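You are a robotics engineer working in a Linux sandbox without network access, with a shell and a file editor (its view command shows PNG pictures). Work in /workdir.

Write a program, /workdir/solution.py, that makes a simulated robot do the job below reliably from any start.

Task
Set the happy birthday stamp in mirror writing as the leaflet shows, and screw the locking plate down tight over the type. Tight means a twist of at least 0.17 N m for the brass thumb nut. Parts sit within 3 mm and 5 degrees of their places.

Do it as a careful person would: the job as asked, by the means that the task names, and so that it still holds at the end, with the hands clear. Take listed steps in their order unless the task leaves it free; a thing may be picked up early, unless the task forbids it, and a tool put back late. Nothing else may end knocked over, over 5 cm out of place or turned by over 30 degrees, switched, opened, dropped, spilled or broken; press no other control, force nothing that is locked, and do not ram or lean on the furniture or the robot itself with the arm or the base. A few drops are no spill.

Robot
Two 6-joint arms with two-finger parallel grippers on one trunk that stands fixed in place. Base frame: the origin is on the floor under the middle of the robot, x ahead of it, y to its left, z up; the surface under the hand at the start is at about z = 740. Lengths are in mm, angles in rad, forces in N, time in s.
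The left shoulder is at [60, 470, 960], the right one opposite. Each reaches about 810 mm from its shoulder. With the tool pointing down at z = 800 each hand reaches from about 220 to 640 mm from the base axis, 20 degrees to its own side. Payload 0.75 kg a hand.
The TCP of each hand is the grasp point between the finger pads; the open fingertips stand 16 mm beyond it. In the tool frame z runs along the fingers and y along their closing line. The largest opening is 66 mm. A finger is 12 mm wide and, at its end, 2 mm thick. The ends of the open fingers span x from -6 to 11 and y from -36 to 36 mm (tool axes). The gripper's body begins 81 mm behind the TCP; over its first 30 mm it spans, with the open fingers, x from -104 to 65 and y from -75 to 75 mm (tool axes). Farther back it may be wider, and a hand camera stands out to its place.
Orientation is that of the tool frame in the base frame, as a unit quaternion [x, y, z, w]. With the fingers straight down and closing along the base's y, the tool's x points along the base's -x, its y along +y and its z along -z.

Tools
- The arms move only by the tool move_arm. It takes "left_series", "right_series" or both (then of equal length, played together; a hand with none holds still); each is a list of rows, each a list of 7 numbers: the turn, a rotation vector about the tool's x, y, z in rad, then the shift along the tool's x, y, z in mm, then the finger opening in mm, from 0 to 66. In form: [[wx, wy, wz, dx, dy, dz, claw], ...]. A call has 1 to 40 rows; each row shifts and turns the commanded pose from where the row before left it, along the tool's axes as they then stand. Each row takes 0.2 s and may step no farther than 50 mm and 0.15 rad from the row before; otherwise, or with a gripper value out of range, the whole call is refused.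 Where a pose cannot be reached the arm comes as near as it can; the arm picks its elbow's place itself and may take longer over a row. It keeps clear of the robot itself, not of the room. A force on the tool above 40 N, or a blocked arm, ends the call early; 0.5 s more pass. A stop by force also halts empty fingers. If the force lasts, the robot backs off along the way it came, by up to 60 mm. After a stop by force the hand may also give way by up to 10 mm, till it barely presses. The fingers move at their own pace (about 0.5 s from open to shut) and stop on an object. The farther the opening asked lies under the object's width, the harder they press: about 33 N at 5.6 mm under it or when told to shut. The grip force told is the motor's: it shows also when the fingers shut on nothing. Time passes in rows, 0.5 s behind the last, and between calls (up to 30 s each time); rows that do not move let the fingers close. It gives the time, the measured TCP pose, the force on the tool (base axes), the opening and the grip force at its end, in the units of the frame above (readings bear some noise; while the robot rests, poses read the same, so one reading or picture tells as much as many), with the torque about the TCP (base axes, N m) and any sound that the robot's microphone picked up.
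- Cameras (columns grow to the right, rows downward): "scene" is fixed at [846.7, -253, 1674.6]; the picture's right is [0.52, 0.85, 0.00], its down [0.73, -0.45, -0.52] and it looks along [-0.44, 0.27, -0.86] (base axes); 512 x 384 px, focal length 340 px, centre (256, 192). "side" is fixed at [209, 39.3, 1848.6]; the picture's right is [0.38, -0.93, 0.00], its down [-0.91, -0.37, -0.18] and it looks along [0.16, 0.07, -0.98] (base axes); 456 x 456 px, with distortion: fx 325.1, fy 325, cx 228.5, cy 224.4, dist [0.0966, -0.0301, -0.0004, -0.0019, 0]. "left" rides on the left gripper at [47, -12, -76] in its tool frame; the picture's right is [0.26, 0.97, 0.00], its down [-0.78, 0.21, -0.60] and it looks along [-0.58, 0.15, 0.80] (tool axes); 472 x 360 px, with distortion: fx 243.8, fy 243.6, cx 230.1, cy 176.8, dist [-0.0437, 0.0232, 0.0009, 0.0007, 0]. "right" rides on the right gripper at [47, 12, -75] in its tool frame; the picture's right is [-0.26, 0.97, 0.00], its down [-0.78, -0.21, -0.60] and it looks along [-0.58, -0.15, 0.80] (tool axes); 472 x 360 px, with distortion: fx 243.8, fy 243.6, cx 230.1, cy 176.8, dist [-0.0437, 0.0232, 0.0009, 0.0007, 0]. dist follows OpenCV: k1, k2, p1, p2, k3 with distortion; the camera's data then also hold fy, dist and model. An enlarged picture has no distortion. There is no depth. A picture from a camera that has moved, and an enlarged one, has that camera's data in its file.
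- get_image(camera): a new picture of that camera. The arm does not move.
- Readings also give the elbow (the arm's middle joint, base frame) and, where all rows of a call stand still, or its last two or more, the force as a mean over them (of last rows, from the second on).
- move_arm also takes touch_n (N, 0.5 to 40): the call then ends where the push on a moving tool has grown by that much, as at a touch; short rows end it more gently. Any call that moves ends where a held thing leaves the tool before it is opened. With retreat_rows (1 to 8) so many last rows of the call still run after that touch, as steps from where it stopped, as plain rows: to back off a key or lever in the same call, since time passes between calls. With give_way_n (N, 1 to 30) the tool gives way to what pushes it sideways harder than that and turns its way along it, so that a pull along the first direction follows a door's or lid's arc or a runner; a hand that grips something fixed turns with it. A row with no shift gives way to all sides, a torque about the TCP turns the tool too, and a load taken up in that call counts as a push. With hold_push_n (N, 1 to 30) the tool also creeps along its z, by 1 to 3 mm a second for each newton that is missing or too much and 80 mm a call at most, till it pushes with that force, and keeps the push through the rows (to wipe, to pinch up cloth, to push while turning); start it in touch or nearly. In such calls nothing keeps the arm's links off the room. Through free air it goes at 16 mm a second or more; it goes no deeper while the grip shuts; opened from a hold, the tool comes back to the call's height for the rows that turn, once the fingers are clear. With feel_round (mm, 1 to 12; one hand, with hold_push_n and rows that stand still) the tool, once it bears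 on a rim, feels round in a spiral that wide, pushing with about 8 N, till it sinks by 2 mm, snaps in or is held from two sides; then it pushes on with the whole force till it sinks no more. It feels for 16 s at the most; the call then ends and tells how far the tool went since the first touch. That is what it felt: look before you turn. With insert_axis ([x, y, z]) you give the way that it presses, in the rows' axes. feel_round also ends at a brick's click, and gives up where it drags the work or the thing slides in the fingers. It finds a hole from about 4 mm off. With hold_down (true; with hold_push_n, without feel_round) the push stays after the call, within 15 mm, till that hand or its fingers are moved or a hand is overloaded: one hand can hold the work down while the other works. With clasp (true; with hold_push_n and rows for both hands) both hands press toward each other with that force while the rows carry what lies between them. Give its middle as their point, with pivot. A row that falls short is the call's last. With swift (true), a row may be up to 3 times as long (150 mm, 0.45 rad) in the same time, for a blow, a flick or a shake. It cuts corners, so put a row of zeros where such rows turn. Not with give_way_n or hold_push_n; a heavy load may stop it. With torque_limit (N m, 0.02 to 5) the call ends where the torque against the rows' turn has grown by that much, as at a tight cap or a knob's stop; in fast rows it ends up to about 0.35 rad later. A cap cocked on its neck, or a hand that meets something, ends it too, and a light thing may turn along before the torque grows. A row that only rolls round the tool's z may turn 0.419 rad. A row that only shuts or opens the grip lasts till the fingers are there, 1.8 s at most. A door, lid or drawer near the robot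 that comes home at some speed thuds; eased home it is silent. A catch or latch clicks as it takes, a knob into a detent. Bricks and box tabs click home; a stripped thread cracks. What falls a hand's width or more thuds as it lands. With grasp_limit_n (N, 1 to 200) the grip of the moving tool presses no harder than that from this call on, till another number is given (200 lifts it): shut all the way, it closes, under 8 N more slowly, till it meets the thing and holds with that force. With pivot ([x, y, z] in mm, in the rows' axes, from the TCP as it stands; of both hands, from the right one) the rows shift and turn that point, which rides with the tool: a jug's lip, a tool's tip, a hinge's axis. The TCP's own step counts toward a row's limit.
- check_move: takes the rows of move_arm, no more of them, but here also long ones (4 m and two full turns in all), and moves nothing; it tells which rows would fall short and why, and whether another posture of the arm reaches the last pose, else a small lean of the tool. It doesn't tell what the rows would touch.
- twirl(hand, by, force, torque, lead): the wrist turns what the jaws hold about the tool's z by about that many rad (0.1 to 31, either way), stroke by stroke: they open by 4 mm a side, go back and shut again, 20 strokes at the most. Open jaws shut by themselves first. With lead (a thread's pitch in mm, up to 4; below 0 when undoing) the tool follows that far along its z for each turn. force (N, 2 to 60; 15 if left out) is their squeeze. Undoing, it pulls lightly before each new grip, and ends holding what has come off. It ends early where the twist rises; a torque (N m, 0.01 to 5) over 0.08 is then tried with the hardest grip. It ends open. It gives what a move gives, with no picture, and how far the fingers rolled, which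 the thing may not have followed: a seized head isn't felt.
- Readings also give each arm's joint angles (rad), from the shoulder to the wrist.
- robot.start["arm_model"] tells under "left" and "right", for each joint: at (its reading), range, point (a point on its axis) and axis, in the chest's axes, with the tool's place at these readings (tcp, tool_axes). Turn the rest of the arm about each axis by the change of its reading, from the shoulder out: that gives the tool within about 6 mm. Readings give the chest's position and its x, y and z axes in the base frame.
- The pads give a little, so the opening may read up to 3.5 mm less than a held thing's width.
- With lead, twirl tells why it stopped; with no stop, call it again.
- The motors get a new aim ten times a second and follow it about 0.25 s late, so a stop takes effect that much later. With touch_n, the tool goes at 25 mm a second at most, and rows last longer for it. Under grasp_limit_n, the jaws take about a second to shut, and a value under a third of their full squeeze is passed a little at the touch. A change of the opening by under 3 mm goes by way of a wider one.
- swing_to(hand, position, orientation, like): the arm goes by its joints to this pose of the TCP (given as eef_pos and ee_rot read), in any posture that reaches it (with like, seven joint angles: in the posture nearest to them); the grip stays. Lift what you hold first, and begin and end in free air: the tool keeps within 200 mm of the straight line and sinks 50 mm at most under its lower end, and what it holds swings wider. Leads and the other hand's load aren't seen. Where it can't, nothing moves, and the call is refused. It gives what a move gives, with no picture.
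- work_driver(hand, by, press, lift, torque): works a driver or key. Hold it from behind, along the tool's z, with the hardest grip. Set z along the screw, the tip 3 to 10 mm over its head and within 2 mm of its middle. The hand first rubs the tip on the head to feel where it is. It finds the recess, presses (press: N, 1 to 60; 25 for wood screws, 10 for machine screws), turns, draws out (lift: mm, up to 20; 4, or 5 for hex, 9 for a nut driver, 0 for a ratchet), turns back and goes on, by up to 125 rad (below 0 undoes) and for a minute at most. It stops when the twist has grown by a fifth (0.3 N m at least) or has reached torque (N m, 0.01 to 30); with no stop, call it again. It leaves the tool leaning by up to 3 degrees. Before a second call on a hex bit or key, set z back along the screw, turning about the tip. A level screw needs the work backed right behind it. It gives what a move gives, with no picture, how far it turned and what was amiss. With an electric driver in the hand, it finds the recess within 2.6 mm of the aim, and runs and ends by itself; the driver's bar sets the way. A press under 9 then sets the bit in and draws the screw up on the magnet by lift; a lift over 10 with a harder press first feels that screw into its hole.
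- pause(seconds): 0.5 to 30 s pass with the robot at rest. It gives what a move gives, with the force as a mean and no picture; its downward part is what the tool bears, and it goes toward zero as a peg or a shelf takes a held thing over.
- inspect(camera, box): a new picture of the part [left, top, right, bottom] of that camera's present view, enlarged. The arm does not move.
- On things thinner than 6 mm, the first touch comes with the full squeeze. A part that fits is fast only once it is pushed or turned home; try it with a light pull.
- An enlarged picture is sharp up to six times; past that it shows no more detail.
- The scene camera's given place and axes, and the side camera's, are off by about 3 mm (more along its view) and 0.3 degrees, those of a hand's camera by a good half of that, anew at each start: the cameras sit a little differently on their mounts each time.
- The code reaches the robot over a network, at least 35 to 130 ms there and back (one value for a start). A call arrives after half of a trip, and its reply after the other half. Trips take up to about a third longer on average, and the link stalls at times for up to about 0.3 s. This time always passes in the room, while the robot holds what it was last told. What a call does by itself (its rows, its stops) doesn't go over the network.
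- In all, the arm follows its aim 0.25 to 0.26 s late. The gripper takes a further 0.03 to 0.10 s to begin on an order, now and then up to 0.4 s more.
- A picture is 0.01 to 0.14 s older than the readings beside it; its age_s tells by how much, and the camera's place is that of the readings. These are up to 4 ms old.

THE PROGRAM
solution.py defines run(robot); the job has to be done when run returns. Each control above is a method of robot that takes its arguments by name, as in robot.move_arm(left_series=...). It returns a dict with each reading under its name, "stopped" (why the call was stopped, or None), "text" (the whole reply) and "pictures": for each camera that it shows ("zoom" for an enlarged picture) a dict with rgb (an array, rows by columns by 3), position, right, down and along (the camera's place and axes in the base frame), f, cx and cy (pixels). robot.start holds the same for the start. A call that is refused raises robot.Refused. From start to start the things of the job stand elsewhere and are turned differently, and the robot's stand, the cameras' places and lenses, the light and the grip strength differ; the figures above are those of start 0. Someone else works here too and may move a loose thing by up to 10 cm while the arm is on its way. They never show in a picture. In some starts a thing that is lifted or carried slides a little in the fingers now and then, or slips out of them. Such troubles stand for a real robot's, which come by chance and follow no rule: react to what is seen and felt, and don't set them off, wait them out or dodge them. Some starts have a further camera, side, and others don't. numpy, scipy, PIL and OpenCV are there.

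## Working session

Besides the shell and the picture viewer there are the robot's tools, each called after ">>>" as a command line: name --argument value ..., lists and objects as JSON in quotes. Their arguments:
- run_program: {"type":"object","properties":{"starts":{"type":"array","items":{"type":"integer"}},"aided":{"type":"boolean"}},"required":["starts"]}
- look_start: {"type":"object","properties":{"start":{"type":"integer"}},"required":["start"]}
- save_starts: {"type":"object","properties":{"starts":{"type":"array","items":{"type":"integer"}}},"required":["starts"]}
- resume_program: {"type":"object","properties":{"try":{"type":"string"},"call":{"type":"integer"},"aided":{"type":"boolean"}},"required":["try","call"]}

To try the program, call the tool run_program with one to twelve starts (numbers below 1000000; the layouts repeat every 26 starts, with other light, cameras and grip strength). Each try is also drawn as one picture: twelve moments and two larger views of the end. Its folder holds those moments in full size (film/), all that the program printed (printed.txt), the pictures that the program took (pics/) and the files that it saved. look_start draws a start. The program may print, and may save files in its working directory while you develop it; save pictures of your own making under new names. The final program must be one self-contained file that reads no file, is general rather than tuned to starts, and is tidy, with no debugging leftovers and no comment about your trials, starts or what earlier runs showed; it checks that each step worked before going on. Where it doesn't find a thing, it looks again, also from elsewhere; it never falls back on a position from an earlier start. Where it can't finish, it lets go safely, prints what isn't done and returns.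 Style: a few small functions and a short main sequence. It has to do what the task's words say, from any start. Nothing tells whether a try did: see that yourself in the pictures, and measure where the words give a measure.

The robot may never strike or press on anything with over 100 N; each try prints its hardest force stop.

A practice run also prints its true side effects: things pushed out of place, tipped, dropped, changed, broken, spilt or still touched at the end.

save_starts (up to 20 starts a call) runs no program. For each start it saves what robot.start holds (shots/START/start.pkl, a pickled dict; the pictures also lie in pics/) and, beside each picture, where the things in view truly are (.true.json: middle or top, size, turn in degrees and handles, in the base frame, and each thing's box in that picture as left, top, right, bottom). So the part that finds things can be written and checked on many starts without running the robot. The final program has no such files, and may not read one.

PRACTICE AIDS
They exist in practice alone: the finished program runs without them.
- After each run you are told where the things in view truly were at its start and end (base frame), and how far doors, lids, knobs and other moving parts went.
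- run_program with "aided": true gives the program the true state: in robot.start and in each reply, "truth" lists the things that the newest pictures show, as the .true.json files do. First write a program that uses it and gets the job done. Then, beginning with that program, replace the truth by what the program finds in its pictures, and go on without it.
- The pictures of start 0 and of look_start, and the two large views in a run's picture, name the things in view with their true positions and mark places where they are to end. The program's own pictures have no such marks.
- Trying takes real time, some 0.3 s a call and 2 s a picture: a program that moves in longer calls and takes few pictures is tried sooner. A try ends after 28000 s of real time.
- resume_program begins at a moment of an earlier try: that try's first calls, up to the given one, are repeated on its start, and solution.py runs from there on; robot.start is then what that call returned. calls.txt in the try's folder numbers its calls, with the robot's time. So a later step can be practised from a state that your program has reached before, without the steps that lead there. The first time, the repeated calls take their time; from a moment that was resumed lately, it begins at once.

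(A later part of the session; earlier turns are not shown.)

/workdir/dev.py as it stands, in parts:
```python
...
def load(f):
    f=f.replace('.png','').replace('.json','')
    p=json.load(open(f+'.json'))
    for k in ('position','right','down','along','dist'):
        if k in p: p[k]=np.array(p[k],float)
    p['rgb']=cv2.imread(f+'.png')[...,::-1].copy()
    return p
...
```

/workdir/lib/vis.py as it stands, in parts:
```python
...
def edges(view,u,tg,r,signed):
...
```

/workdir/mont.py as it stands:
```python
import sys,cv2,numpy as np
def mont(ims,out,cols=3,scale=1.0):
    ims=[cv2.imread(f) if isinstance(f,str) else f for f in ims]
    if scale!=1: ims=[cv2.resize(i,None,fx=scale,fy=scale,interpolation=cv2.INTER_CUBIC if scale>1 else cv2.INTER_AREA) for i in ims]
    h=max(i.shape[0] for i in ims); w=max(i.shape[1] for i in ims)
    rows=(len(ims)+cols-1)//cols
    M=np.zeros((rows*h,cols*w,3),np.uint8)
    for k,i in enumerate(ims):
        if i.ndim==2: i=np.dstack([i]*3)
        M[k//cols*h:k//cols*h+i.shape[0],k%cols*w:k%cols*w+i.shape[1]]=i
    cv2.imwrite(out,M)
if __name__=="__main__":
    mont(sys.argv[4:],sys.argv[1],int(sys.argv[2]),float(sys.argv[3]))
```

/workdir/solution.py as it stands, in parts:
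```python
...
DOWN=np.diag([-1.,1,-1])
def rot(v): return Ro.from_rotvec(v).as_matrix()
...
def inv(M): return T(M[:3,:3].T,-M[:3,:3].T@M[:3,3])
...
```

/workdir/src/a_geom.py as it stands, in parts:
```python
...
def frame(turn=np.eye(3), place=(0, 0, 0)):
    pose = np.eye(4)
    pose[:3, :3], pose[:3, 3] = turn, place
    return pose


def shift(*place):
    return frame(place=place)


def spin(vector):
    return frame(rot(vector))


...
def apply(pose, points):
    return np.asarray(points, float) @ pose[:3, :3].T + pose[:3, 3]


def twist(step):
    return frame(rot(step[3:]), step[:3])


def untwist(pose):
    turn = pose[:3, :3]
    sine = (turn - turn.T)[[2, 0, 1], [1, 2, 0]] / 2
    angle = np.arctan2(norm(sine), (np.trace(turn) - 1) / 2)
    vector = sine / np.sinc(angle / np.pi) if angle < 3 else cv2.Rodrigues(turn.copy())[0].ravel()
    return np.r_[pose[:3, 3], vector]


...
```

View /workdir/v/a.png

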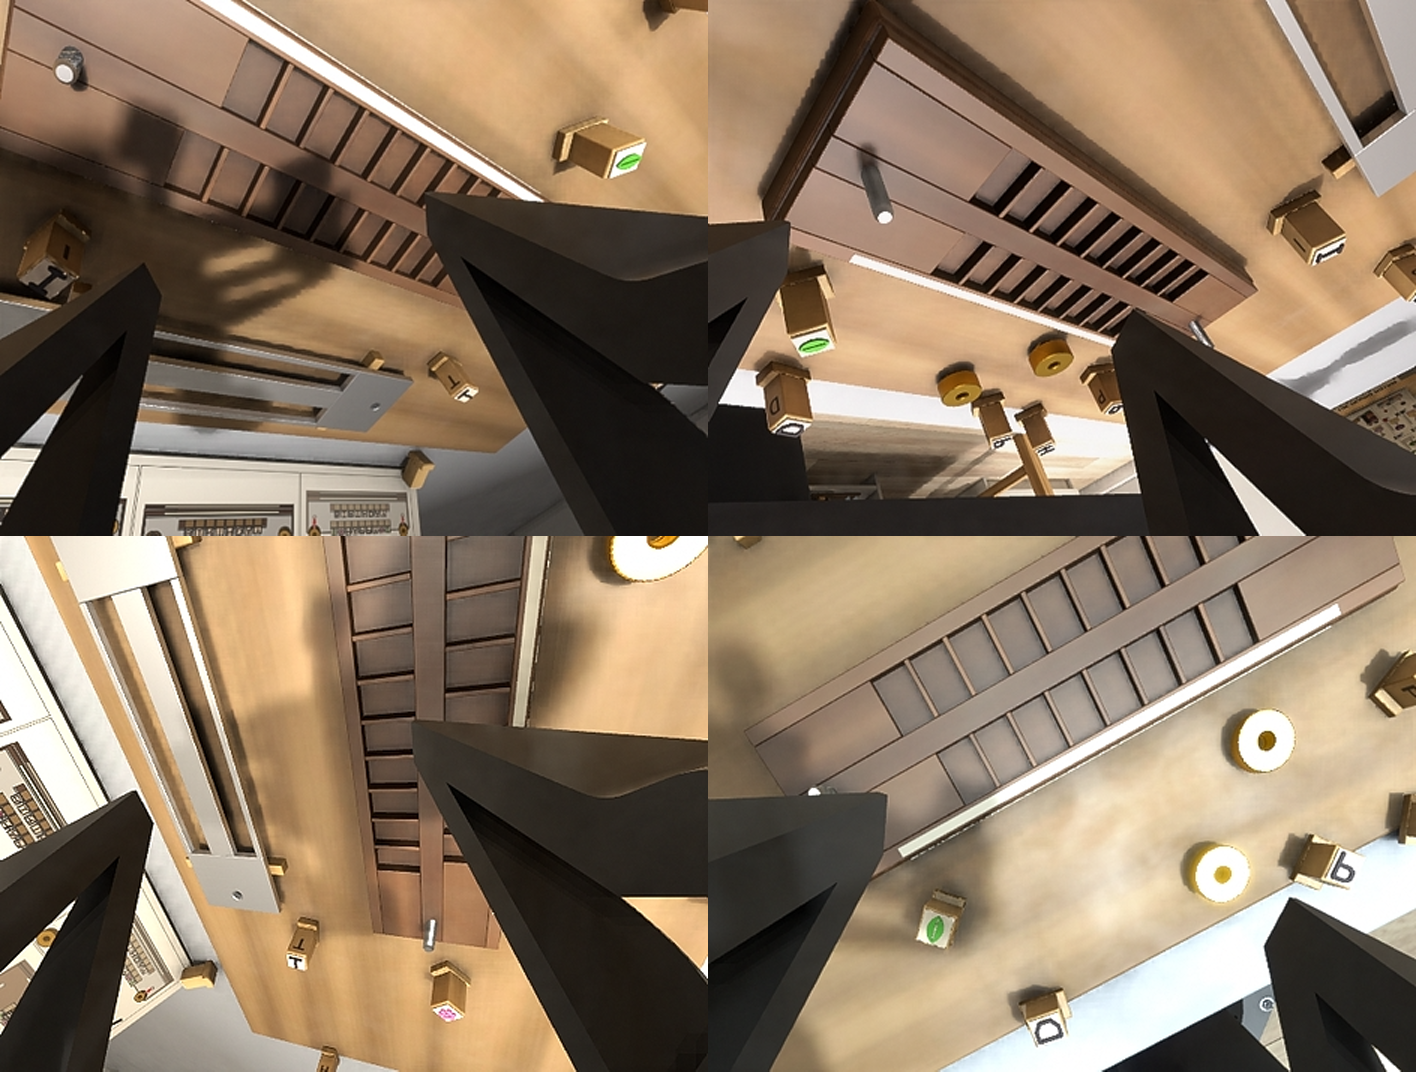

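```bash
cd /workdir; cat > src/b_vision.py <<'E'


# ---------------------------------------------------------------- pictures and wire models

TONES = np.array([[0.33, 0.34, 0.33], [1, -1, 0], [0.35, 0.35, -0.7]], "f4")
FINGER = [[(x, y, z) for x, z, thick in part for y in (0, thick)] for part in (
    [(-5, 17, 3), (9, 15, 3), (26, -47, 21), (-14, -60, 21)],
    [(22, -45, 21), (30, -52, 23), (34, -60, 23), (30, -68, 23), (-14, -68, 23), (-14, -50, 21)])]


def camera_pose(picture):
    axes = np.array([picture[k] for k in ("right", "down", "along")], float).T
    left, _, right = np.linalg.svd(axes)
    return frame(left @ right, picture["position"])


def sample(image, pixels, how=cv2.INTER_LINEAR):
    shape = pixels.shape[:-1]
    grid = pixels.reshape(shape[0], -1, 2).astype("f4")
    return cv2.remap(image, grid, None, how).reshape(shape + image.shape[2:])


class View:
    """An undistorted picture, its camera's pose, its gradients and where nothing blocks the sight."""

    def __init__(self, picture, pose):
        self.rgb, self.pose, self.focal = picture["rgb"], pose, picture["f"]
        self.centre = np.array([picture["cx"], picture["cy"]])
        self.size = np.array(self.rgb.shape[1::-1])
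        tone = self.rgb.astype("f4") @ TONES.T
        level = cv2.GaussianBlur(tone[..., 0], (0, 0), 3)[..., None] + 12
        self.gx, self.gy = (cv2.Scharr(tone, -1, *d, scale=1 / 32) / level for d in ((1, 0), (0, 1)))
        self.open = np.pad(np.ones(self.size[::-1] - 6, "u1"), 3)
        self.fields = {}

    def pixels(self, local):
        return self.centre + self.focal * local[..., :2] / np.maximum(local[..., 2:], 1)

    def project(self, points):
        return self.pixels(apply(inv(self.pose), points))

    def on_level(self, pixel, height):
        ray = self.pose[:3, :3] @ np.r_[(pixel - self.centre) / self.focal, 1]
        return self.pose[:3, 3] + ray * (height - self.pose[2, 3]) / ray[2]

    def clear(self, pixels):
        return sample(self.open, pixels[:, None], cv2.INTER_NEAREST)[:, 0] > 0

    def hide(self, points):
        cv2.fillConvexPoly(self.open, cv2.convexHull(self.project(points).astype("i4")), 0)

    def field(self, blur):
        """How near each pixel is to an edge of each of twelve directions."""
        if blur not in self.fields:
            a, b = (self.gx ** 2 - self.gy ** 2).sum(2), 2 * (self.gx * self.gy).sum(2)
            strength, angle = np.hypot(a, b) ** 0.5, np.arctan2(b, a) / 2
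            grid = np.dstack(np.meshgrid(*map(np.arange, self.size)))
            step = np.dstack([np.cos(angle), np.sin(angle)])
            ridge = (strength >= sample(strength, grid + step)) & (strength >= sample(strength, grid - step))
            edge = ridge * self.open * strength ** 2 / (strength ** 2 + 0.02 ** 2)
            block = np.ones((2 * int(blur / 1.5) + 1,) * 2)
            layers = [edge * np.maximum(np.cos(2 * angle - k * np.pi / 6), 0) ** 3 for k in range(12)]
            layers = np.array([cv2.GaussianBlur(cv2.dilate(e.astype("f4"), block), (0, 0), blur / 2) for e in layers])
            self.fields[blur] = layers - layers.mean(0)
        return self.fields[blur]


class Shape:
    """Points on a thing's edges, and the boxes that hide them. Signed edges are brighter on their left."""

    def __init__(self, lines, boxes, step, signed=()):
        points, ways, flags = [], [], []
        for i, (a, b) in enumerate(np.array([*lines, *signed], float)):
            n = max(1, round(norm(b - a) / step))
            points += list(a + np.outer((np.arange(n) + 0.5) / n, b - a))
            ways += [(b - a) / norm(b - a)] * n
            flags += [i >= len(lines)] * n
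        self.points, self.ways, self.signed = np.array(points), np.array(ways), np.array(flags)
        self.boxes = np.array(boxes, float) + [[0.12], [-0.12]]

    def seen(self, view, pose):
        """The visible points: index, pixel, direction in the picture, place before the camera."""
        relative = inv(view.pose) @ pose
        sight = inv(relative)[:3, 3] - self.points + 1e-6
        cuts = (self.boxes[:, :, None] - self.points) / sight
        hidden = (cuts.max(1).min(-1) > np.maximum(cuts.min(1).max(-1), 0)).any(0)
        local = apply(relative, self.points)
        pixels = view.pixels(local)
        along = view.pixels(local + 0.1 * self.ways @ relative[:3, :3].T) - pixels
        length = norm(along, axis=1)
        k = np.flatnonzero(~hidden & (local[:, 2] > 20) & (length * local[:, 2] > 0.025 * view.focal))
        return k, pixels[k], along[k] / length[k, None], local[k]


def box_lines(low, high):
    corners = np.array(list(itertools.product(*zip(low, high))), float)
    return [(corners[i], corners[i | bit]) for i in range(8) for bit in (1, 2, 4) if not i & bit]


def loop(corners):
    return list(zip(corners, [*corners[1:], corners[0]]))


def rectangle(x0, x1, y0, y1, z):
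    return loop([(x0, y0, z), (x1, y0, z), (x1, y1, z), (x0, y1, z)])


def circle(radius, z, x=0, n=16):
    return [(x + radius * np.cos(a), radius * np.sin(a), z) for a in np.arange(n) * 2 * np.pi / n]


def nearest_edges(view, pixels, along, reach, signed):
    """For each model point: the normal, the distance along it to a fitting edge, and that edge's quality."""
    normal, steps = along[:, ::-1] * [-1, 1], np.arange(-reach - 1, reach + 1.01, 0.5)
    grid = (pixels[:, None, None] + normal[:, None, None] * steps[:, None, None]
            + along[:, None, None] * np.array([[-2.0], [0], [2]]))
    gx, gy = (sum(np.moveaxis(sample(g, grid), 2, 0)) / 3 for g in (view.gx, view.gy))
    nx, ny = normal[:, 0, None, None], normal[:, 1, None, None]
    across = gx * nx + gy * ny
    strength = norm(across, axis=2) * ~(signed[:, None] & (across[..., 0] > 0))
    middle = strength[:, 1:-1]
    quality = np.maximum(middle - 2 * norm(gx * ny - gy * nx, axis=2)[:, 1:-1], 0)
    quality = quality / (quality + 0.02) * (middle >= strength[:, :-2]) * (middle > strength[:, 2:])
    quality *= sample(view.open, grid[:, 1:-1, 1], cv2.INTER_NEAREST)
    i, j = np.arange(len(pixels)), np.argmax(quality * np.exp(-0.5 * (steps[1:-1] / (0.6 * reach)) ** 2), 1)
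    a, b, c = strength[i, j], strength[i, j + 1], strength[i, j + 2]
    return normal, steps[j + 1] + np.clip(0.25 * (a - c) / np.minimum(a - 2 * b + c, -1e-6), -0.5, 0.5), quality[i, j]


def measure(shape, view, pose, reach):
    k, pixels, along, local = shape.seen(view, pose)
    clear = view.clear(pixels) if len(k) else []
    if not any(clear):
        return np.zeros((0, 6)), np.zeros(0), np.zeros(0), k[:0]
    k, local = k[clear], local[clear]
    normal, gap, quality = nearest_edges(view, pixels[clear], along[clear], reach, shape.signed[k])
    slope = np.c_[normal, -(normal * local[:, :2]).sum(1) / local[:, 2]] * view.focal / local[:, 2:]
    slope = slope @ view.pose[:3, :3].T @ pose[:3, :3]
    return np.c_[slope, np.cross(shape.points[k], slope)], gap, quality, k


def fit(shape, view, pose, spread=(20, 20, 20, 0.2, 0.2, 0.2), reaches=(6, 4, 3, 2, 2)):
    """Draws the model onto the picture's edges. Gives how well it fits (0 to 1) and its pose."""
    first, prior = pose, np.diag(1 / np.array(spread, float) ** 2)
    for reach in reaches:
        slopes, gaps, quality, _ = measure(shape, view, pose, reach)
        pull, step = prior @ untwist(inv(first) @ pose), np.zeros(6)
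        for _ in range(3):
            weighted = slopes.T * quality / (1 + ((gaps - slopes @ step) / (0.35 * reach)) ** 2) * 2 / reach ** 2
            step = np.linalg.solve(weighted @ slopes + prior, weighted @ gaps - pull)
        pose = pose @ twist(step)
    hits = quality * np.exp(-0.5 * ((gaps - slopes @ step) / (0.4 * reaches[-1])) ** 2)
    return hits.sum() / max(len(hits), len(shape.points) / 8), pose


def search(shape, view, poses, reach, blur, keep):
    """Slides the model at each pose over the picture, by up to `reach` pixels, and gives the best poses."""
    stride = max(1, int(blur / 1.4))
    reach = stride * int(np.ceil(reach / stride))
    field = np.pad(view.field(blur), ((0, 0), (2 * reach + 1,) * 2, (2 * reach + 1,) * 2))
    windows = np.lib.stride_tricks.sliding_window_view(field, (2 * reach + 1,) * 2, (1, 2))[..., ::stride, ::stride]
    found = []
    for pose in poses:
        k, pixels, along, local = shape.seen(view, pose)
        near = ((pixels > -reach) & (pixels < view.size + reach - 1)).all(1)
        if near.sum() < 10:
            continue
        layer = np.round(np.arctan2(along[near, 1], along[near, 0]) * 12 / np.pi + 6).astype(int) % 12
        column, row = np.round(pixels[near]).astype(int).T + reach + 1
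        scores = windows[layer, row, column].sum(0) / len(k)
        middle = local[near].mean(0)
        slide = np.array(np.unravel_index(scores.argmax(), scores.shape))[::-1] * stride - reach
        found.append((scores.max(), shift(*view.pose[:3, :2] @ slide * middle[2] / view.focal) @ pose))
    return [pose for _, pose in sorted(found, key=lambda f: -f[0])[:keep]]


def best(results):
    return max(results, key=lambda result: result[0], default=(0, None))
E
cat > src/d_arm.py <<'E'


# ---------------------------------------------------------------- the arms

JOINTS = [0, 1, 3, 4, 5, 6]
LINKS = np.array([(0, 0, 0), (59.55, 0, 300), (0, 0, 300), (0, 0, 0), (0, 0, 0), (0, 0, 199.7)])
SAG = np.array([0, 4.1, 3, 12, 8, 0]) * 1e-5           # rad per mm of the hand's lever
FRICTION = np.array([4.7, 11.6, 6.7, 1.3, 1.2, 6.5]) * 1e-3


def quaternion(pose):
    vector = untwist(pose)[3:]
    return [*map(float, vector * np.sinc(norm(vector) / 2 / np.pi) / 2), float(np.cos(norm(vector) / 2))]


class Arm:
    """One arm. Poses are true ones: `offset` and `mount` hold what calibration found."""

    def __init__(self, robot, name):
        model = robot.start["arm_model"][name]
        self.robot, self.name, self.side = robot, name, 1 if name == "right" else -1
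        self.shoulder = np.add(model["point"][1], np.round(robot.start["chest position"]))
        self.limits = np.array(model["range"])[JOINTS].T + [[0.04], [-0.04]]
        self.offset, self.way, self.claw = np.zeros(6), np.zeros(6), 66
        self.read(robot.start)
        self.aim, self.lens = self.joints, robot.start["pictures"][name]
        self.mount = inv(self.pose) @ camera_pose(self.lens)
        self.normal = np.tile(np.eye(2) * 2, (6, 1, 1))
        self.moment = 2 * np.c_[SAG * 300, FRICTION]

    def read(self, reply):
        self.joints = np.array(reply[self.name + "_joint angles"])[JOINTS]
        self.gap, self.pose = reply[self.name + "_finger_gap"], self.chain(self.joints + self.offset)[0]
        return reply

    def chain(self, joints):
        """The tool's pose, and each joint's axis and place."""
        turn, place, axes, places = np.eye(3), self.shoulder, [], []
        for angle, axis, link in zip(joints, (Z * self.side, Y, Y, Z * self.side, Y, Z * self.side), LINKS):
            axes.append(turn @ axis)
            places.append(place)
            turn = turn @ rot(axis * angle)
            place = place + turn @ link
        return frame(turn, place), np.array(axes), np.array(places)

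    def solve(self, pose, margin=2):
        """The joint readings at which the tool has this pose, or None if it is out of reach."""
        wrist, upper = pose[:3, 3] - LINKS[5, 2] * pose[:3, 2] - self.shoulder, norm(LINKS[1])
        if not 130 < norm(wrist) < upper + 300 - margin:
            return None
        waist, crook = np.arctan2(wrist[1], wrist[0]), np.arctan2(LINKS[1, 0], LINKS[1, 2])
        bend = np.arccos((wrist @ wrist - upper ** 2 - 300 ** 2) / (600 * upper))
        lift = np.arctan2(norm(wrist[:2]), wrist[2]) - np.arctan2(300 * np.sin(bend), upper + 300 * np.cos(bend))
        hand = (rot(Z * waist) @ rot(Y * (lift + bend))).T @ pose[:3, :3]
        joints = np.array([self.side * waist, lift - crook, bend + crook, self.side * np.arctan2(hand[1, 2], hand[0, 2]),
                           np.arccos(hand[2, 2]), self.side * np.arctan2(hand[2, 1], -hand[2, 0])]) - self.offset
        usable = (joints > self.limits[0]).all() and (joints < self.limits[1]).all()
        return joints if usable and abs(joints[3]) < 1.5 and joints[4] > 0.3 else None

    def drag(self, joints):
        """What pulls each joint off its aim: the hand's lever and the way it last turned."""
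        pose, axes, places = self.chain(joints)
        return np.c_[np.cross(axes, apply(pose, -110 * Z) - places)[:, 2] / 300, self.way]

    def play(self, aims, claw=None, **options):
        """Sends joint aims as rows, one row each."""
        self.claw = self.claw if claw is None else claw
        poses = [self.chain(joints)[0] for joints in (self.aim, *aims)]
        steps = [untwist(inv(a) @ b) for a, b in zip(poses, poses[1:])]
        rows = [[*map(float, np.r_[step[3:], step[:3], self.claw])] for step in steps]
        self.aim = aims[-1]
        for i in range(0, len(rows), 40):
            reply = self.read(self.robot.move_arm(**{self.name + "_series": rows[i:i + 40]}, **options))
            if reply["stopped"]:
                self.aim = self.joints
                break
        return reply

    def follow(self, path, claw=None, pace=40, **options):
        """Goes through joint readings, easing out, with aims that allow for sag and friction."""
        aims, last, anchor = [], self.joints, self.joints.copy()
        path = np.array([self.joints, *path])
        fine = np.concatenate([np.linspace(a, b, 8, endpoint=False) for a, b in zip(path, path[1:])] + [path[-1:]])
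        poses = [self.chain(joints)[0] for joints in fine]
        steps = np.array([untwist(inv(a) @ b) for a, b in zip(poses, poses[1:])])
        rows = np.r_[0, np.cumsum(np.maximum(norm(steps[:, :3], axis=1) / pace, norm(steps[:, 3:], axis=1) / 0.115))]
        ease = np.cumsum([0, 0.1, 0.3, 0.6] if rows[-1] > 1 else [0, rows[-1] / 4, rows[-1] * 3 / 4])
        marks = np.r_[np.linspace(0, rows[-1] - ease[-1], int(np.ceil(rows[-1] - ease[-1])) + 1)[1:], rows[-1] - ease[-2::-1]]
        gains = np.linalg.solve(self.normal, self.moment[..., None])[..., 0]
        for joints in np.array([np.interp(marks, rows, column) for column in fine.T]).T:
            turning = abs(joints - anchor) > 0.002
            self.way[turning], anchor[turning] = np.sign(joints - anchor)[turning], joints[turning]
            aims.append(joints + (self.drag(joints) * gains).sum(1))
        aims.insert(0, self.aim + np.clip(aims[0] - self.aim - (fine[1] - fine[0]), -0.012, 0.012))
        reply = self.play(aims, claw, **options)
        if not reply["stopped"] and not options:
            drag = self.drag(self.joints) * (abs(path[-1] - path[-2]) > 0.01)[:, None]
            self.normal += drag[:, :, None] * drag[:, None]
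            self.moment += drag * np.clip(self.aim - self.joints, -0.05, 0.05)[:, None]
        return reply

    def line(self, pose, claw=None, pace=15, **options):
        """Moves the tool straight to a pose."""
        step = untwist(inv(self.pose) @ pose)
        n = 1 + int(norm(step[:3]) / 25)
        path = [self.solve(self.pose @ twist(step * (k + 1) / n), 0.1) for k in range(n)]
        return self.follow([joints for joints in path if joints is not None], claw, pace, **options)

    def resync(self):
        """Sets the commanded pose anew, in free air."""
        pose = self.chain(self.aim)[0]
        self.read(self.robot.swing_to(hand=self.name, position=pose[:3, 3].tolist(), orientation=quaternion(pose)))

    def grip(self, claw, **options):
        return self.play([self.aim] * 2, claw, **options)

    def look(self, point, zoom):
        """An enlarged picture round a point, with the fingers masked."""
        camera, size = self.pose @ self.mount, np.array(self.lens["rgb"].shape[1::-1])
        local, half = apply(inv(camera), point), size / zoom / 2
        middle = np.array([self.lens["cx"], self.lens["cy"]]) + self.lens["f"] * local[:2] / local[2]
        middle = np.clip(middle, half, size - half)
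        reply = self.read(self.robot.inspect(camera=self.name, box=[round(v) for v in np.r_[middle - half, middle + half]]))
        view = View(reply["pictures"]["zoom"], self.pose @ self.mount)
        for side, part in itertools.product((1, -1), FINGER):
            view.hide(apply(self.pose, (part + Y * (self.gap / 2 - 0.5)) * [1, side, 1]))
        return view
E
cat > src/c_things.py <<'E'


# ---------------------------------------------------------------- the things

TABLE, BOARD, RIM, FLOOR = 740, 749, 16, 12
TYPE_BOXES = [[(-7, -11, 0), (7, 11, 6)], [(-7, -7.5, 6), (7, 7.5, 30)], [(-6.2, -6.7, 30), (6.2, 6.7, 32)]]
TYPE_LINES = box_lines(*TYPE_BOXES[0]) + box_lines(*TYPE_BOXES[1]) + rectangle(-6.2, 6.2, -6.7, 6.7, 32)
TYPE = Shape(TYPE_LINES, TYPE_BOXES, 1.5)
POCKETS = [((n - 1) * 8.4 - i * 16.8, y) for n, y in ((9, 17), (8, -17)) for i in range(n)]
HOLDER = Shape(rectangle(-128, 128, -35, 35, RIM)[1:], [[(-128, -35, 0), (128, 35, RIM)]], 4,
               rectangle(-100, 100, -34.5, -30.5, RIM + 0.3)
               + [(b, a) for x, y in POCKETS for a, b in rectangle(x - 7.4, x + 7.4, y - 11.4, y + 11.4, RIM)])
E
cat > dbg.py <<'E'


import pickle, time
np.set_printoptions(precision=2,suppress=True,linewidth=200)
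def draw(view,items,s=1):
    im=cv2.resize((255*(view.rgb[...,::-1]/255.)**.75*(.6+.4*view.open[...,None])).astype("u1"),None,fx=s,fy=s,interpolation=cv2.INTER_CUBIC)
    for (shape,pose),col in zip(items,[(0,255,0),(255,0,255),(255,255,0)]*20):
        if pose is None: continue
        for u in shape.seen(view,pose)[1]:
            if abs(u).max()<3000: cv2.circle(im,tuple(int(x) for x in np.round(((u+.5)*s-.5)*8)),7,col,-1,cv2.LINE_AA,3)
    return im
def deg(M):
    x=untwist(M); return np.r_[x[:3],np.degrees(x[3:])]
def lite(v): return dict(rgb=v.rgb,f=v.focal,cx=v.centre[0],cy=v.centre[1],pose=v.pose,open=v.open)
def full(d):
    v=View(d,d['pose']); v.open=d['open'].copy(); return v
E
cat > main.py <<'E'
OFF={"right":np.array([-22,4,-2,60,1,-37])/1e3,"left":np.array([5,6,-5,7,-14,-99])/1e3}
def grasp(side,tilt,depth=22):
    return shift(0,0,depth)@spin(Y*rad(tilt))@spin(Z*np.pi*side)@frame(DOWN)@shift(-1.5,0,-6)
def run(robot):
    A={h:Arm(robot,h) for h in("right","left")}; L=[]
    for h,a in A.items(): a.offset=OFF[h]; a.resync()
    a,b=A["right"],A["left"]
    b.follow([b.solve(frame(DOWN,[250,450,1000]))])
    H=frame(rot(-Z*np.pi/2),[410,-15,749])
    for (x,y,yaw),pk,side,tilt in(((339,-137,25),4,0,0),((481,-119,-117),3,1,10)):
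        P=frame(rot(Z*rad(yaw)),[x,y,749]); g=grasp(side,tilt); S=H@shift(*POCKETS[pk],RIM)
        print(a.solve(P@g),a.solve(S@g))
        a.follow([a.solve(shift(0,0,70)@P@g)],claw=40)
        for up in(70,30):
            a.line(shift(0,0,up)@P@g); print("move err",deg(inv(shift(0,0,up)@P@g)@a.pose))
            v=a.look(apply(P,Z*17),3)
            s,Q=best(fit(TYPE,v,p,(5,5,3,.02,.02,.1),(8,6,4,3,2)) for p in search(TYPE,v,[P@spin(Z*k) for k in(-.05,0,.05)],50,3,3))
            print("type",s,deg(inv(P)@Q)); P=Q; L.append((lite(v),P,None))
        a.line(P@g); print("grasp err",deg(inv(P@g)@a.pose))
        r=a.grip(0); print("gap",a.gap,r["right_grip_force"]); held=inv(a.pose)@P
        a.line(shift(0,0,60)@a.pose)
        v=a.look(apply(a.pose@held,Z*12),2.5)
        s,Q=best(fit(TYPE,v,p,(3,3,3,.05,.05,.05),(8,6,4,3,2)) for p in search(TYPE,v,[a.pose@held],30,3,1))
        print("held",s,deg(inv(a.pose@held)@Q),deg(g@inv(a.pose)@Q)); held=inv(a.pose)@Q; L.append((lite(v),Q,None))
        a.follow([a.solve(shift(0,0,50)@S@inv(held))])
        for up,zoom in((12,1.6),(4,2.2),(4,2.2)):
            S=H@shift(*POCKETS[pk],RIM)
            a.line(S@shift(0,0,up)@inv(held))
            v=a.look(apply(a.pose@held,Z*0),zoom)
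            s,Q=fit(TYPE,v,a.pose@held,(1,1,1,.03,.03,.03),(4,3,2)); print("held",s,deg(inv(a.pose@held)@Q)); held=inv(a.pose)@Q
            d=lite(v); d['open']=v.open.copy()
            for bx in TYPE_BOXES: v.hide(apply(Q,list(itertools.product(*zip(*(np.array(bx)+[[-.5],[.5]]))))))
            s,H2=best(fit(HOLDER,v,p,(5,5,5,.03,.03,.03),(8,6,4,3,2)) for p in search(HOLDER,v,[H],20,3,1))
            print("holder",s,deg(inv(H)@H2)); H=H2; print("  foot",deg(inv(H@shift(*POCKETS[pk],RIM))@Q)); L.append((d,Q,H))
        for k in range(4):
            a.play([a.aim+[0,.004,0,0,0,0],a.aim+[0,.008,0,0,0,0]])
            v=a.look(apply(a.pose@held,Z*0),2.2)
            s,Q=fit(TYPE,v,a.pose@held,(1,1,1,.03,.03,.03),(4,3,2)); dh=deg(inv(a.pose@held)@Q); held=inv(a.pose)@Q
            d=lite(v); d['open']=v.open.copy()
            for bx in TYPE_BOXES: v.hide(apply(Q,list(itertools.product(*zip(*(np.array(bx)+[[-.5],[.5]]))))))
            s2,H2=fit(HOLDER,v,H,(5,5,5,.03,.03,.03),(8,6,4,3,2)); print("down",k,round(s,2),dh,round(s2,2),deg(inv(H)@H2)); H=H2
            print("  foot",deg(inv(H@shift(*POCKETS[pk],RIM))@Q),(a.aim-a.joints)*1e3); L.append((d,Q,H))
        a.grip(24); a.line(shift(0,0,70)@a.pose)
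        v=a.look(apply(S,Z*10),3); L.append((lite(v),None,None))
    pickle.dump(L,open("data.pkl","wb"))
E
cat src/[a-d]_*.py dbg.py main.py > solution.py; python -c "import solution"
```

```text
(no output)
```

>>> run_program --starts '[0]'

```text
start 0: the program crashed; ended at 8 s after 6 calls; force stops 0; side effects: none; picture: runs/011_start0/film.png
truly, at the start (base frame, mm): greeting stamp holder middle [410.0, -15.0, 768.0], turned -90.0 degrees; leaf type middle [345.0, 86.0, 766.0], turned -137.0 degrees; flower type middle [418.0, 324.0, 766.0], turned 56.0 degrees; letter h type middle [508.0, 321.0, 766.0], turned 2.0 degrees; letter a type middle [450.0, 377.0, 757.0], turned 92.0 degrees; letter p type middle [286.0, -76.0, 766.0], turned 42.0 degrees; letter p type middle [339.0, -137.0, 766.0], turned 25.0 degrees; letter y type middle [323.0, -293.0, 766.0], turned -84.0 degrees; flower type middle [400.0, 162.0, 766.0], turned 42.0 degrees; leaf type middle [628.0, 224.0, 755.0], turned -82.0 degrees; letter b type middle [504.0, -262.0, 766.0], turned 144.0 degrees; letter i type middle [481.0, -119.0, 766.0], turned -117.0 degrees; letter r type middle [250.0, 247.0, 757.0], turned 103.0 degrees; letter t type middle [497.0, 137.0, 766.0], turned 172.0 degrees; letter h type middle [281.0, -127.0, 766.0], turned 63.0 degrees; letter d type middle [284.0, 67.0, 766.0], turned 171.0 degrees
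truly, at the end (base frame, mm): greeting stamp holder middle [410.0, -15.0, 768.0], turned -90.0 degrees; leaf type middle [345.0, 86.0, 766.0], turned -137.0 degrees; flower type middle [418.0, 324.0, 766.0], turned 56.0 degrees; letter h type middle [508.0, 321.0, 766.0], turned 2.0 degrees; letter a type middle [450.0, 377.0, 757.0], turned 92.0 degrees; letter p type middle [286.0, -76.0, 766.0], turned 42.0 degrees; letter p type middle [339.0, -137.0, 766.0], turned 25.0 degrees; letter y type middle [323.0, -293.0, 766.0], turned -84.0 degrees; flower type middle [400.0, 162.0, 766.0], turned 42.0 degrees; leaf type middle [628.0, 224.0, 755.0], turned -82.0 degrees; letter b type middle [504.0, -262.0, 766.0], turned 144.0 degrees; letter i type middle [481.0, -119.0, 766.0], turned -117.0 degrees; letter r type middle [250.0, 247.0, 757.0], turned 103.0 degrees; letter t type middle [497.0, 137.0, 766.0], turned 172.0 degrees; letter h type middle [281.0, -127.0, 766.0], turned 63.0 degrees; letter d type middle [284.0, 67.0, 766.0], turned 171.0 degrees
[ 0.89  0.57  1.73 -0.06  0.83  0.47] [ 0.91  1.05  0.73 -0.06  1.36  2.5 ]
move err [-0.58  0.11 -0.97  0.05  0.   -0.13]
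Traceback (most recent call last):
  File "solution.py", line 402, in run
    v=a.look(apply(P,Z*17),3)
  File "solution.py", line 366, in look
    reply = self.read(self.robot.inspect(camera=self.name, box=[round(v) for v in np.r_[middle - half, middle + half]]))
  File "solution.py", line 275, in read
    self.joints = np.array(reply[self.name + "_joint angles"])[JOINTS]
                           ~~~~~^^^^^^^^^^^^^^^^^^^^^^^^^^^^^
KeyError: 'right_joint angles'
```

```bash
cd /workdir; python - <<'E'
import re
s=open('src/d_arm.py').read()
s=s.replace("reply = self.read(self.robot.inspect(camera=self.name, box=[round(v) for v in np.r_[middle - half, middle + half]]))","reply = self.robot.inspect(camera=self.name, box=[round(v) for v in np.r_[middle - half, middle + half]])")
open('src/d_arm.py','w').write(s)
E
cat > mk.sh <<'E'
#!/bin/sh
cd /workdir; cat src/[a-${1:-d}]_*.py dbg.py main.py > solution.py; python -c "import solution"
E
chmod +x mk.sh; ./mk.sh
```

```text
(no output)
```

>>> run_program --starts '[0]'

```text
start 0: the program ran to its end; ended at 64 s after 57 calls; force stops 0; side effects: none; picture: runs/012_start0/film.png
truly, at the start (base frame, mm): greeting stamp holder middle [410.0, -15.0, 768.0], turned -90.0 degrees; leaf type middle [345.0, 86.0, 766.0], turned -137.0 degrees; flower type middle [418.0, 324.0, 766.0], turned 56.0 degrees; letter h type middle [508.0, 321.0, 766.0], turned 2.0 degrees; letter a type middle [450.0, 377.0, 757.0], turned 92.0 degrees; letter p type middle [286.0, -76.0, 766.0], turned 42.0 degrees; letter p type middle [339.0, -137.0, 766.0], turned 25.0 degrees; letter y type middle [323.0, -293.0, 766.0], turned -84.0 degrees; flower type middle [400.0, 162.0, 766.0], turned 42.0 degrees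; leaf type middle [628.0, 224.0, 755.0], turned -82.0 degrees; letter b type middle [504.0, -262.0, 766.0], turned 144.0 degrees; letter i type middle [481.0, -119.0, 766.0], turned -117.0 degrees; letter r type middle [250.0, 247.0, 757.0], turned 103.0 degrees; letter t type middle [497.0, 137.0, 766.0], turned 172.0 degrees; letter h type middle [281.0, -127.0, 766.0], turned 63.0 degrees; letter d type middle [284.0, 67.0, 766.0], turned 171.0 degrees
truly, at the end (base frame, mm): greeting stamp holder middle [409.0, -16.0, 768.0], turned -90.0 degrees; leaf type middle [345.0, 86.0, 766.0], turned -137.0 degrees; flower type middle [418.0, 324.0, 766.0], turned 56.0 degrees; letter h type middle [508.0, 321.0, 766.0], turned 2.0 degrees; letter a type middle [450.0, 377.0, 757.0], turned 92.0 degrees; letter p type middle [286.0, -76.0, 766.0], turned 42.0 degrees; letter p type middle [425.0, -16.0, 778.0], turned -90.0 degrees; letter y type middle [323.0, -293.0, 766.0], turned -84.0 degrees; flower type middle [400.0, 162.0, 766.0], turned 42.0 degrees; leaf type middle [628.0, 224.0, 755.0], turned -82.0 degrees; letter b type middle [504.0, -262.0, 766.0], turned 144.0 degrees; letter i type middle [487.0, -44.0, 756.0], turned 18.0 degrees; letter r type middle [250.0, 247.0, 757.0], turned 103.0 degrees; letter t type middle [497.0, 137.0, 766.0], turned 172.0 degrees; letter h type middle [281.0, -127.0, 766.0], turned 63.0 degrees; letter d type middle [284.0, 67.0, 766.0], turned 171.0 degrees
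30951656 [-0.63 -1.02 -0.49 -0.31  0.1   0.11]
  foot [-0.56  0.45  5.    0.55  0.02  0.05]
down 0 0.78 [ 0.02 -0.01 -0.02  0.08 -0.01  0.11] 0.5 [-0.16  0.38  0.2  -0.11  0.2  -0.06]
  foot [ 0.08 -0.43  2.17  0.5  -0.51  0.27] [  3.83 -13.53  -9.57  -1.49  -0.94  -3.15]
down 1 0.75 [ 0.03 -0.01  0.02  0.   -0.04  0.  ] 0.52 [ 0.03 -0.57  0.43 -0.3   0.13  0.04]
  foot [ 0.12 -0.6  -1.1   0.6  -0.75  0.44] [  3.83 -10.53  -9.57  -3.49   1.06   0.85]
down 2 0.54 [ 0.07  0.03  0.11  0.04 -0.2  -0.23] 0.49 [ 0.22 -0.35 -0.05  0.3  -0.2   0.12]
  foot [ 0.81 -0.78 -5.13  0.1  -1.06  0.2 ] [  3.83 -11.53  -5.57  -3.49  -0.94   2.85]
down 3 0.62 [-0.36  0.07 -0.01  0.3   0.59 -0.12] 0.5 [-0.02 -0.1   0.17 -0.81  0.18  0.13]
  foot [ 0.28 -0.61 -4.78  1.16 -0.69 -0.06] [ 3.83 -6.53  1.43 -3.49 -5.94  2.85]
[ 0.69  0.8   1.29  0.03  0.89 -0.45] [ 0.86  0.89  1.04  0.07  1.11 -0.75]
move err [-0.02 -0.72 -0.66 -0.06 -0.06  0.01]
type 0.6654736643836623 [-0.85  0.24  1.36 -0.07  0.47 -0.68]
move err [-2.58 -1.73 -2.86  0.17 -0.17 -0.34]
type 0.6645957763832 [-0.78  0.12  0.38 -0.08  0.    0.18]
grasp err [-0.86 -1.01 -2.42  0.25 -0.21 -0.08]
gap 13.7 32.9
held 0.8061907934103242 [-0.31  1.07 -0.39  0.39  0.55 -0.31] [ 0.1   0.66 -1.42  0.41  0.26 -0.41]
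held 0.8102559530537362 [ 0.27 -0.04  0.36  0.01  0.11 -0.07]
holder 0.5992167975423595 [ 0.34  0.69 -0.91  1.11  1.3  -0.13]
  foot [-0.3   0.69 13.81 -1.03 -1.28  0.26]
held 0.7820282659458032 [ 0.01 -0.02  0.22  0.25  0.21 -0.08]
holder 0.5714867702515544 [-0.2   0.06  0.23 -0.21  0.13  0.09]
  foot [-0.11  0.14  3.58  0.28 -0.13  0.1 ]
held 0.7757218409156611 [ 0.01  0.01  0.04  0.08  0.02 -0.05]
holder 0.5545660274212244 [-0.02  0.5   0.73  0.25  0.21 -0.05]
  foot [ 0.87 -2.21  3.87 -0.36 -0.56  0.24]
down 0 0.79 [-0.01  0.01  0.01  0.   -0.01  0.01] 0.56 [-0.01  0.03 -0.33  0.18  0.18 -0.02]
  foot [ 0.23 -2.82  2.96 -0.58 -0.5   0.51] [  4.21 -30.07  -5.43   0.02   0.68   0.83]
down 1 0.78 [-0.09  0.01 -0.21  0.02 -0.09 -0.03] 0.54 [ 0.31 -0.5  -0.39 -0.12 -0.21 -0.14]
  foot [ 1.78 -3.27  1.8  -0.61 -0.77  0.59] [  4.21 -22.07  -9.43   3.02  -2.32  -1.17]
down 2 0.79 [-0.   -0.   -0.03 -0.09 -0.03  0.08] 0.56 [ 0.09  0.17 -0.11  0.07  0.04 -0.04]
  foot [ 1.37 -3.68  1.93 -0.83 -0.76  0.84] [  4.21 -14.07  -9.43   1.02  -2.32   1.83]
down 3 0.77 [ 0.04 -0.01  0.12  0.01  0.05 -0.01] 0.54 [-0.12  0.22 -0.26 -0.18  0.12  0.11]
  foot [ 1.5  -3.92  1.29 -0.63 -0.83  0.71] [ 4.21 -8.07 -9.43  1.02 -0.32  1.83]
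```

```bash
cd /workdir; head -12 runs/012_start0/printed.txt; cat > sh.py <<'E'
import sys,glob; sys.path.insert(0,'/workdir')
from solution import *
from mont import mont
L=pickle.load(open(sys.argv[1]+'/data.pkl','rb'))
mont([draw(full(L[int(i)][0]),[(TYPE,L[int(i)][1]),(HOLDER,L[int(i)][2])],1) for i in sys.argv[2:]],'v/a.png',3,1.3)
E
python sh.py runs/012_start0 1 2 5 8 10 12 16 20 21
```

```text
[ 0.89  0.57  1.73 -0.06  0.83  0.47] [ 0.91  1.05  0.73 -0.06  1.36  2.5 ]
move err [ 0.11 -0.11 -0.46  0.19  0.06 -0.01]
type 0.6996979518085261 [ 1.58  0.55  0.95 -0.   -0.03 -0.09]
move err [ 0.23  0.06  1.08  0.2   0.15 -0.23]
type 0.7165246135783488 [-0.09  0.07  0.24  0.05 -0.16  0.1 ]
grasp err [-0.06  0.1  -0.07  0.08 -0.05 -0.54]
gap 13.9 33.4
held 0.8404360985742204 [-0.34 -0.61  1.37 -0.15 -0.38 -0.31] [-0.05 -0.48  2.17 -0.02 -0.43 -0.85]
held 0.7637952868053884 [-0.08  0.02  0.26 -0.42 -0.03  0.36]
holder 0.5106678307656877 [-0.9  -0.17  2.54  1.12 -0.41  0.11]
  foot [ 2.96 -0.7   6.5  -1.66 -0.07  0.24]
held 0.7817078491249327 [ 0.16 -0.06 -0.22  0.08 -0.05 -0.18]
```

View /workdir/v/a.png

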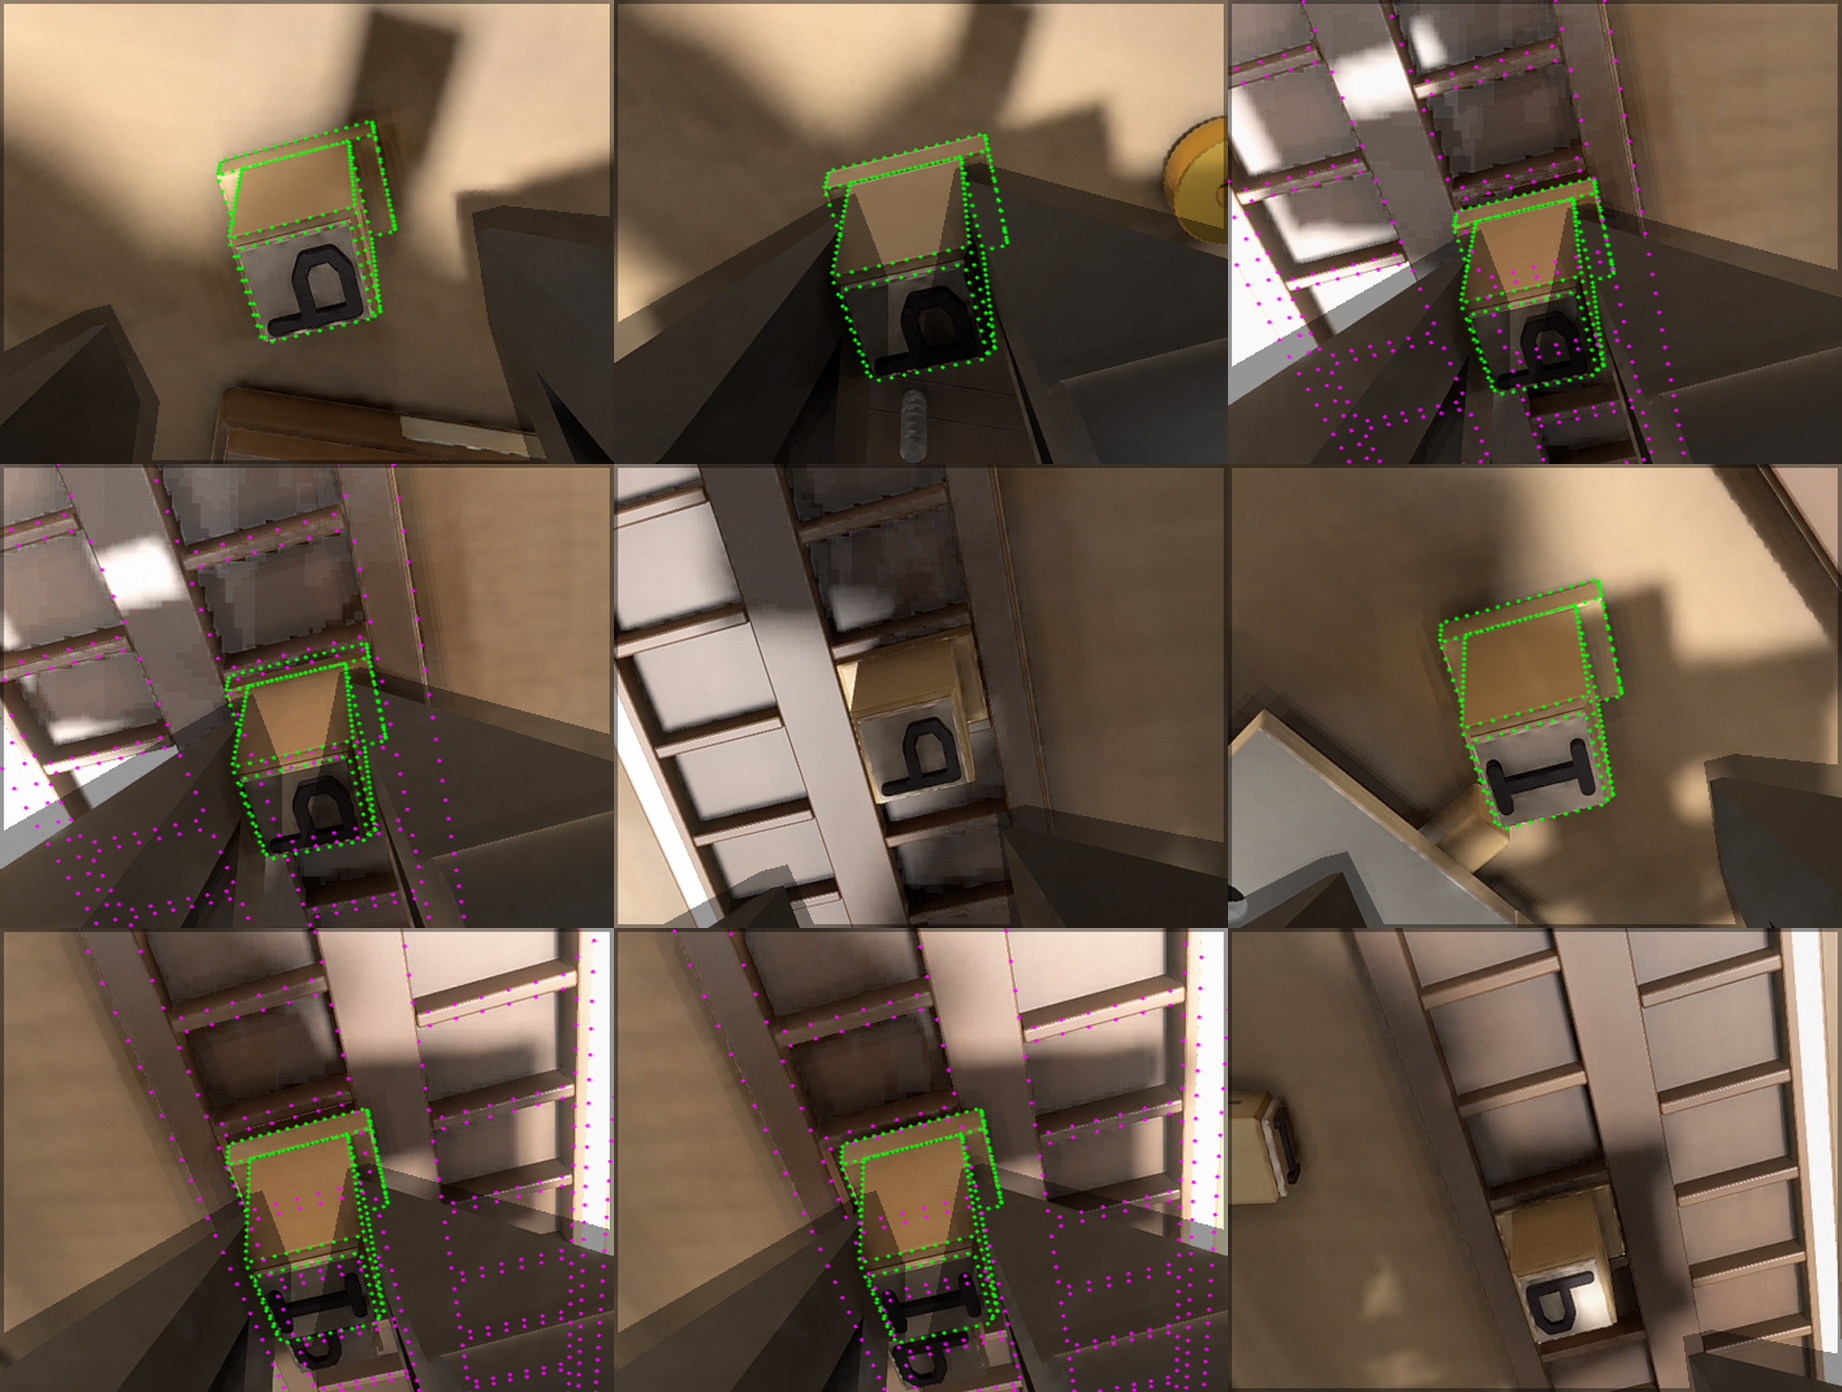

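```bash
cd /workdir
python - <<'E'
from solution import *
from mont import mont
L=pickle.load(open('runs/012_start0/data.pkl','rb'))
f=lambda i,b:cv2.resize((255*(L[i][0]['rgb'][b[1]:b[3],b[0]:b[2],::-1]/255.)**.6).astype('u1'),None,fx=3,fy=3,interpolation=cv2.INTER_CUBIC)
mont([f(10,(10,20,310,260)),f(21,(170,20,470,260))],'v/a.png',2)
E
```

```text
(no output)
```

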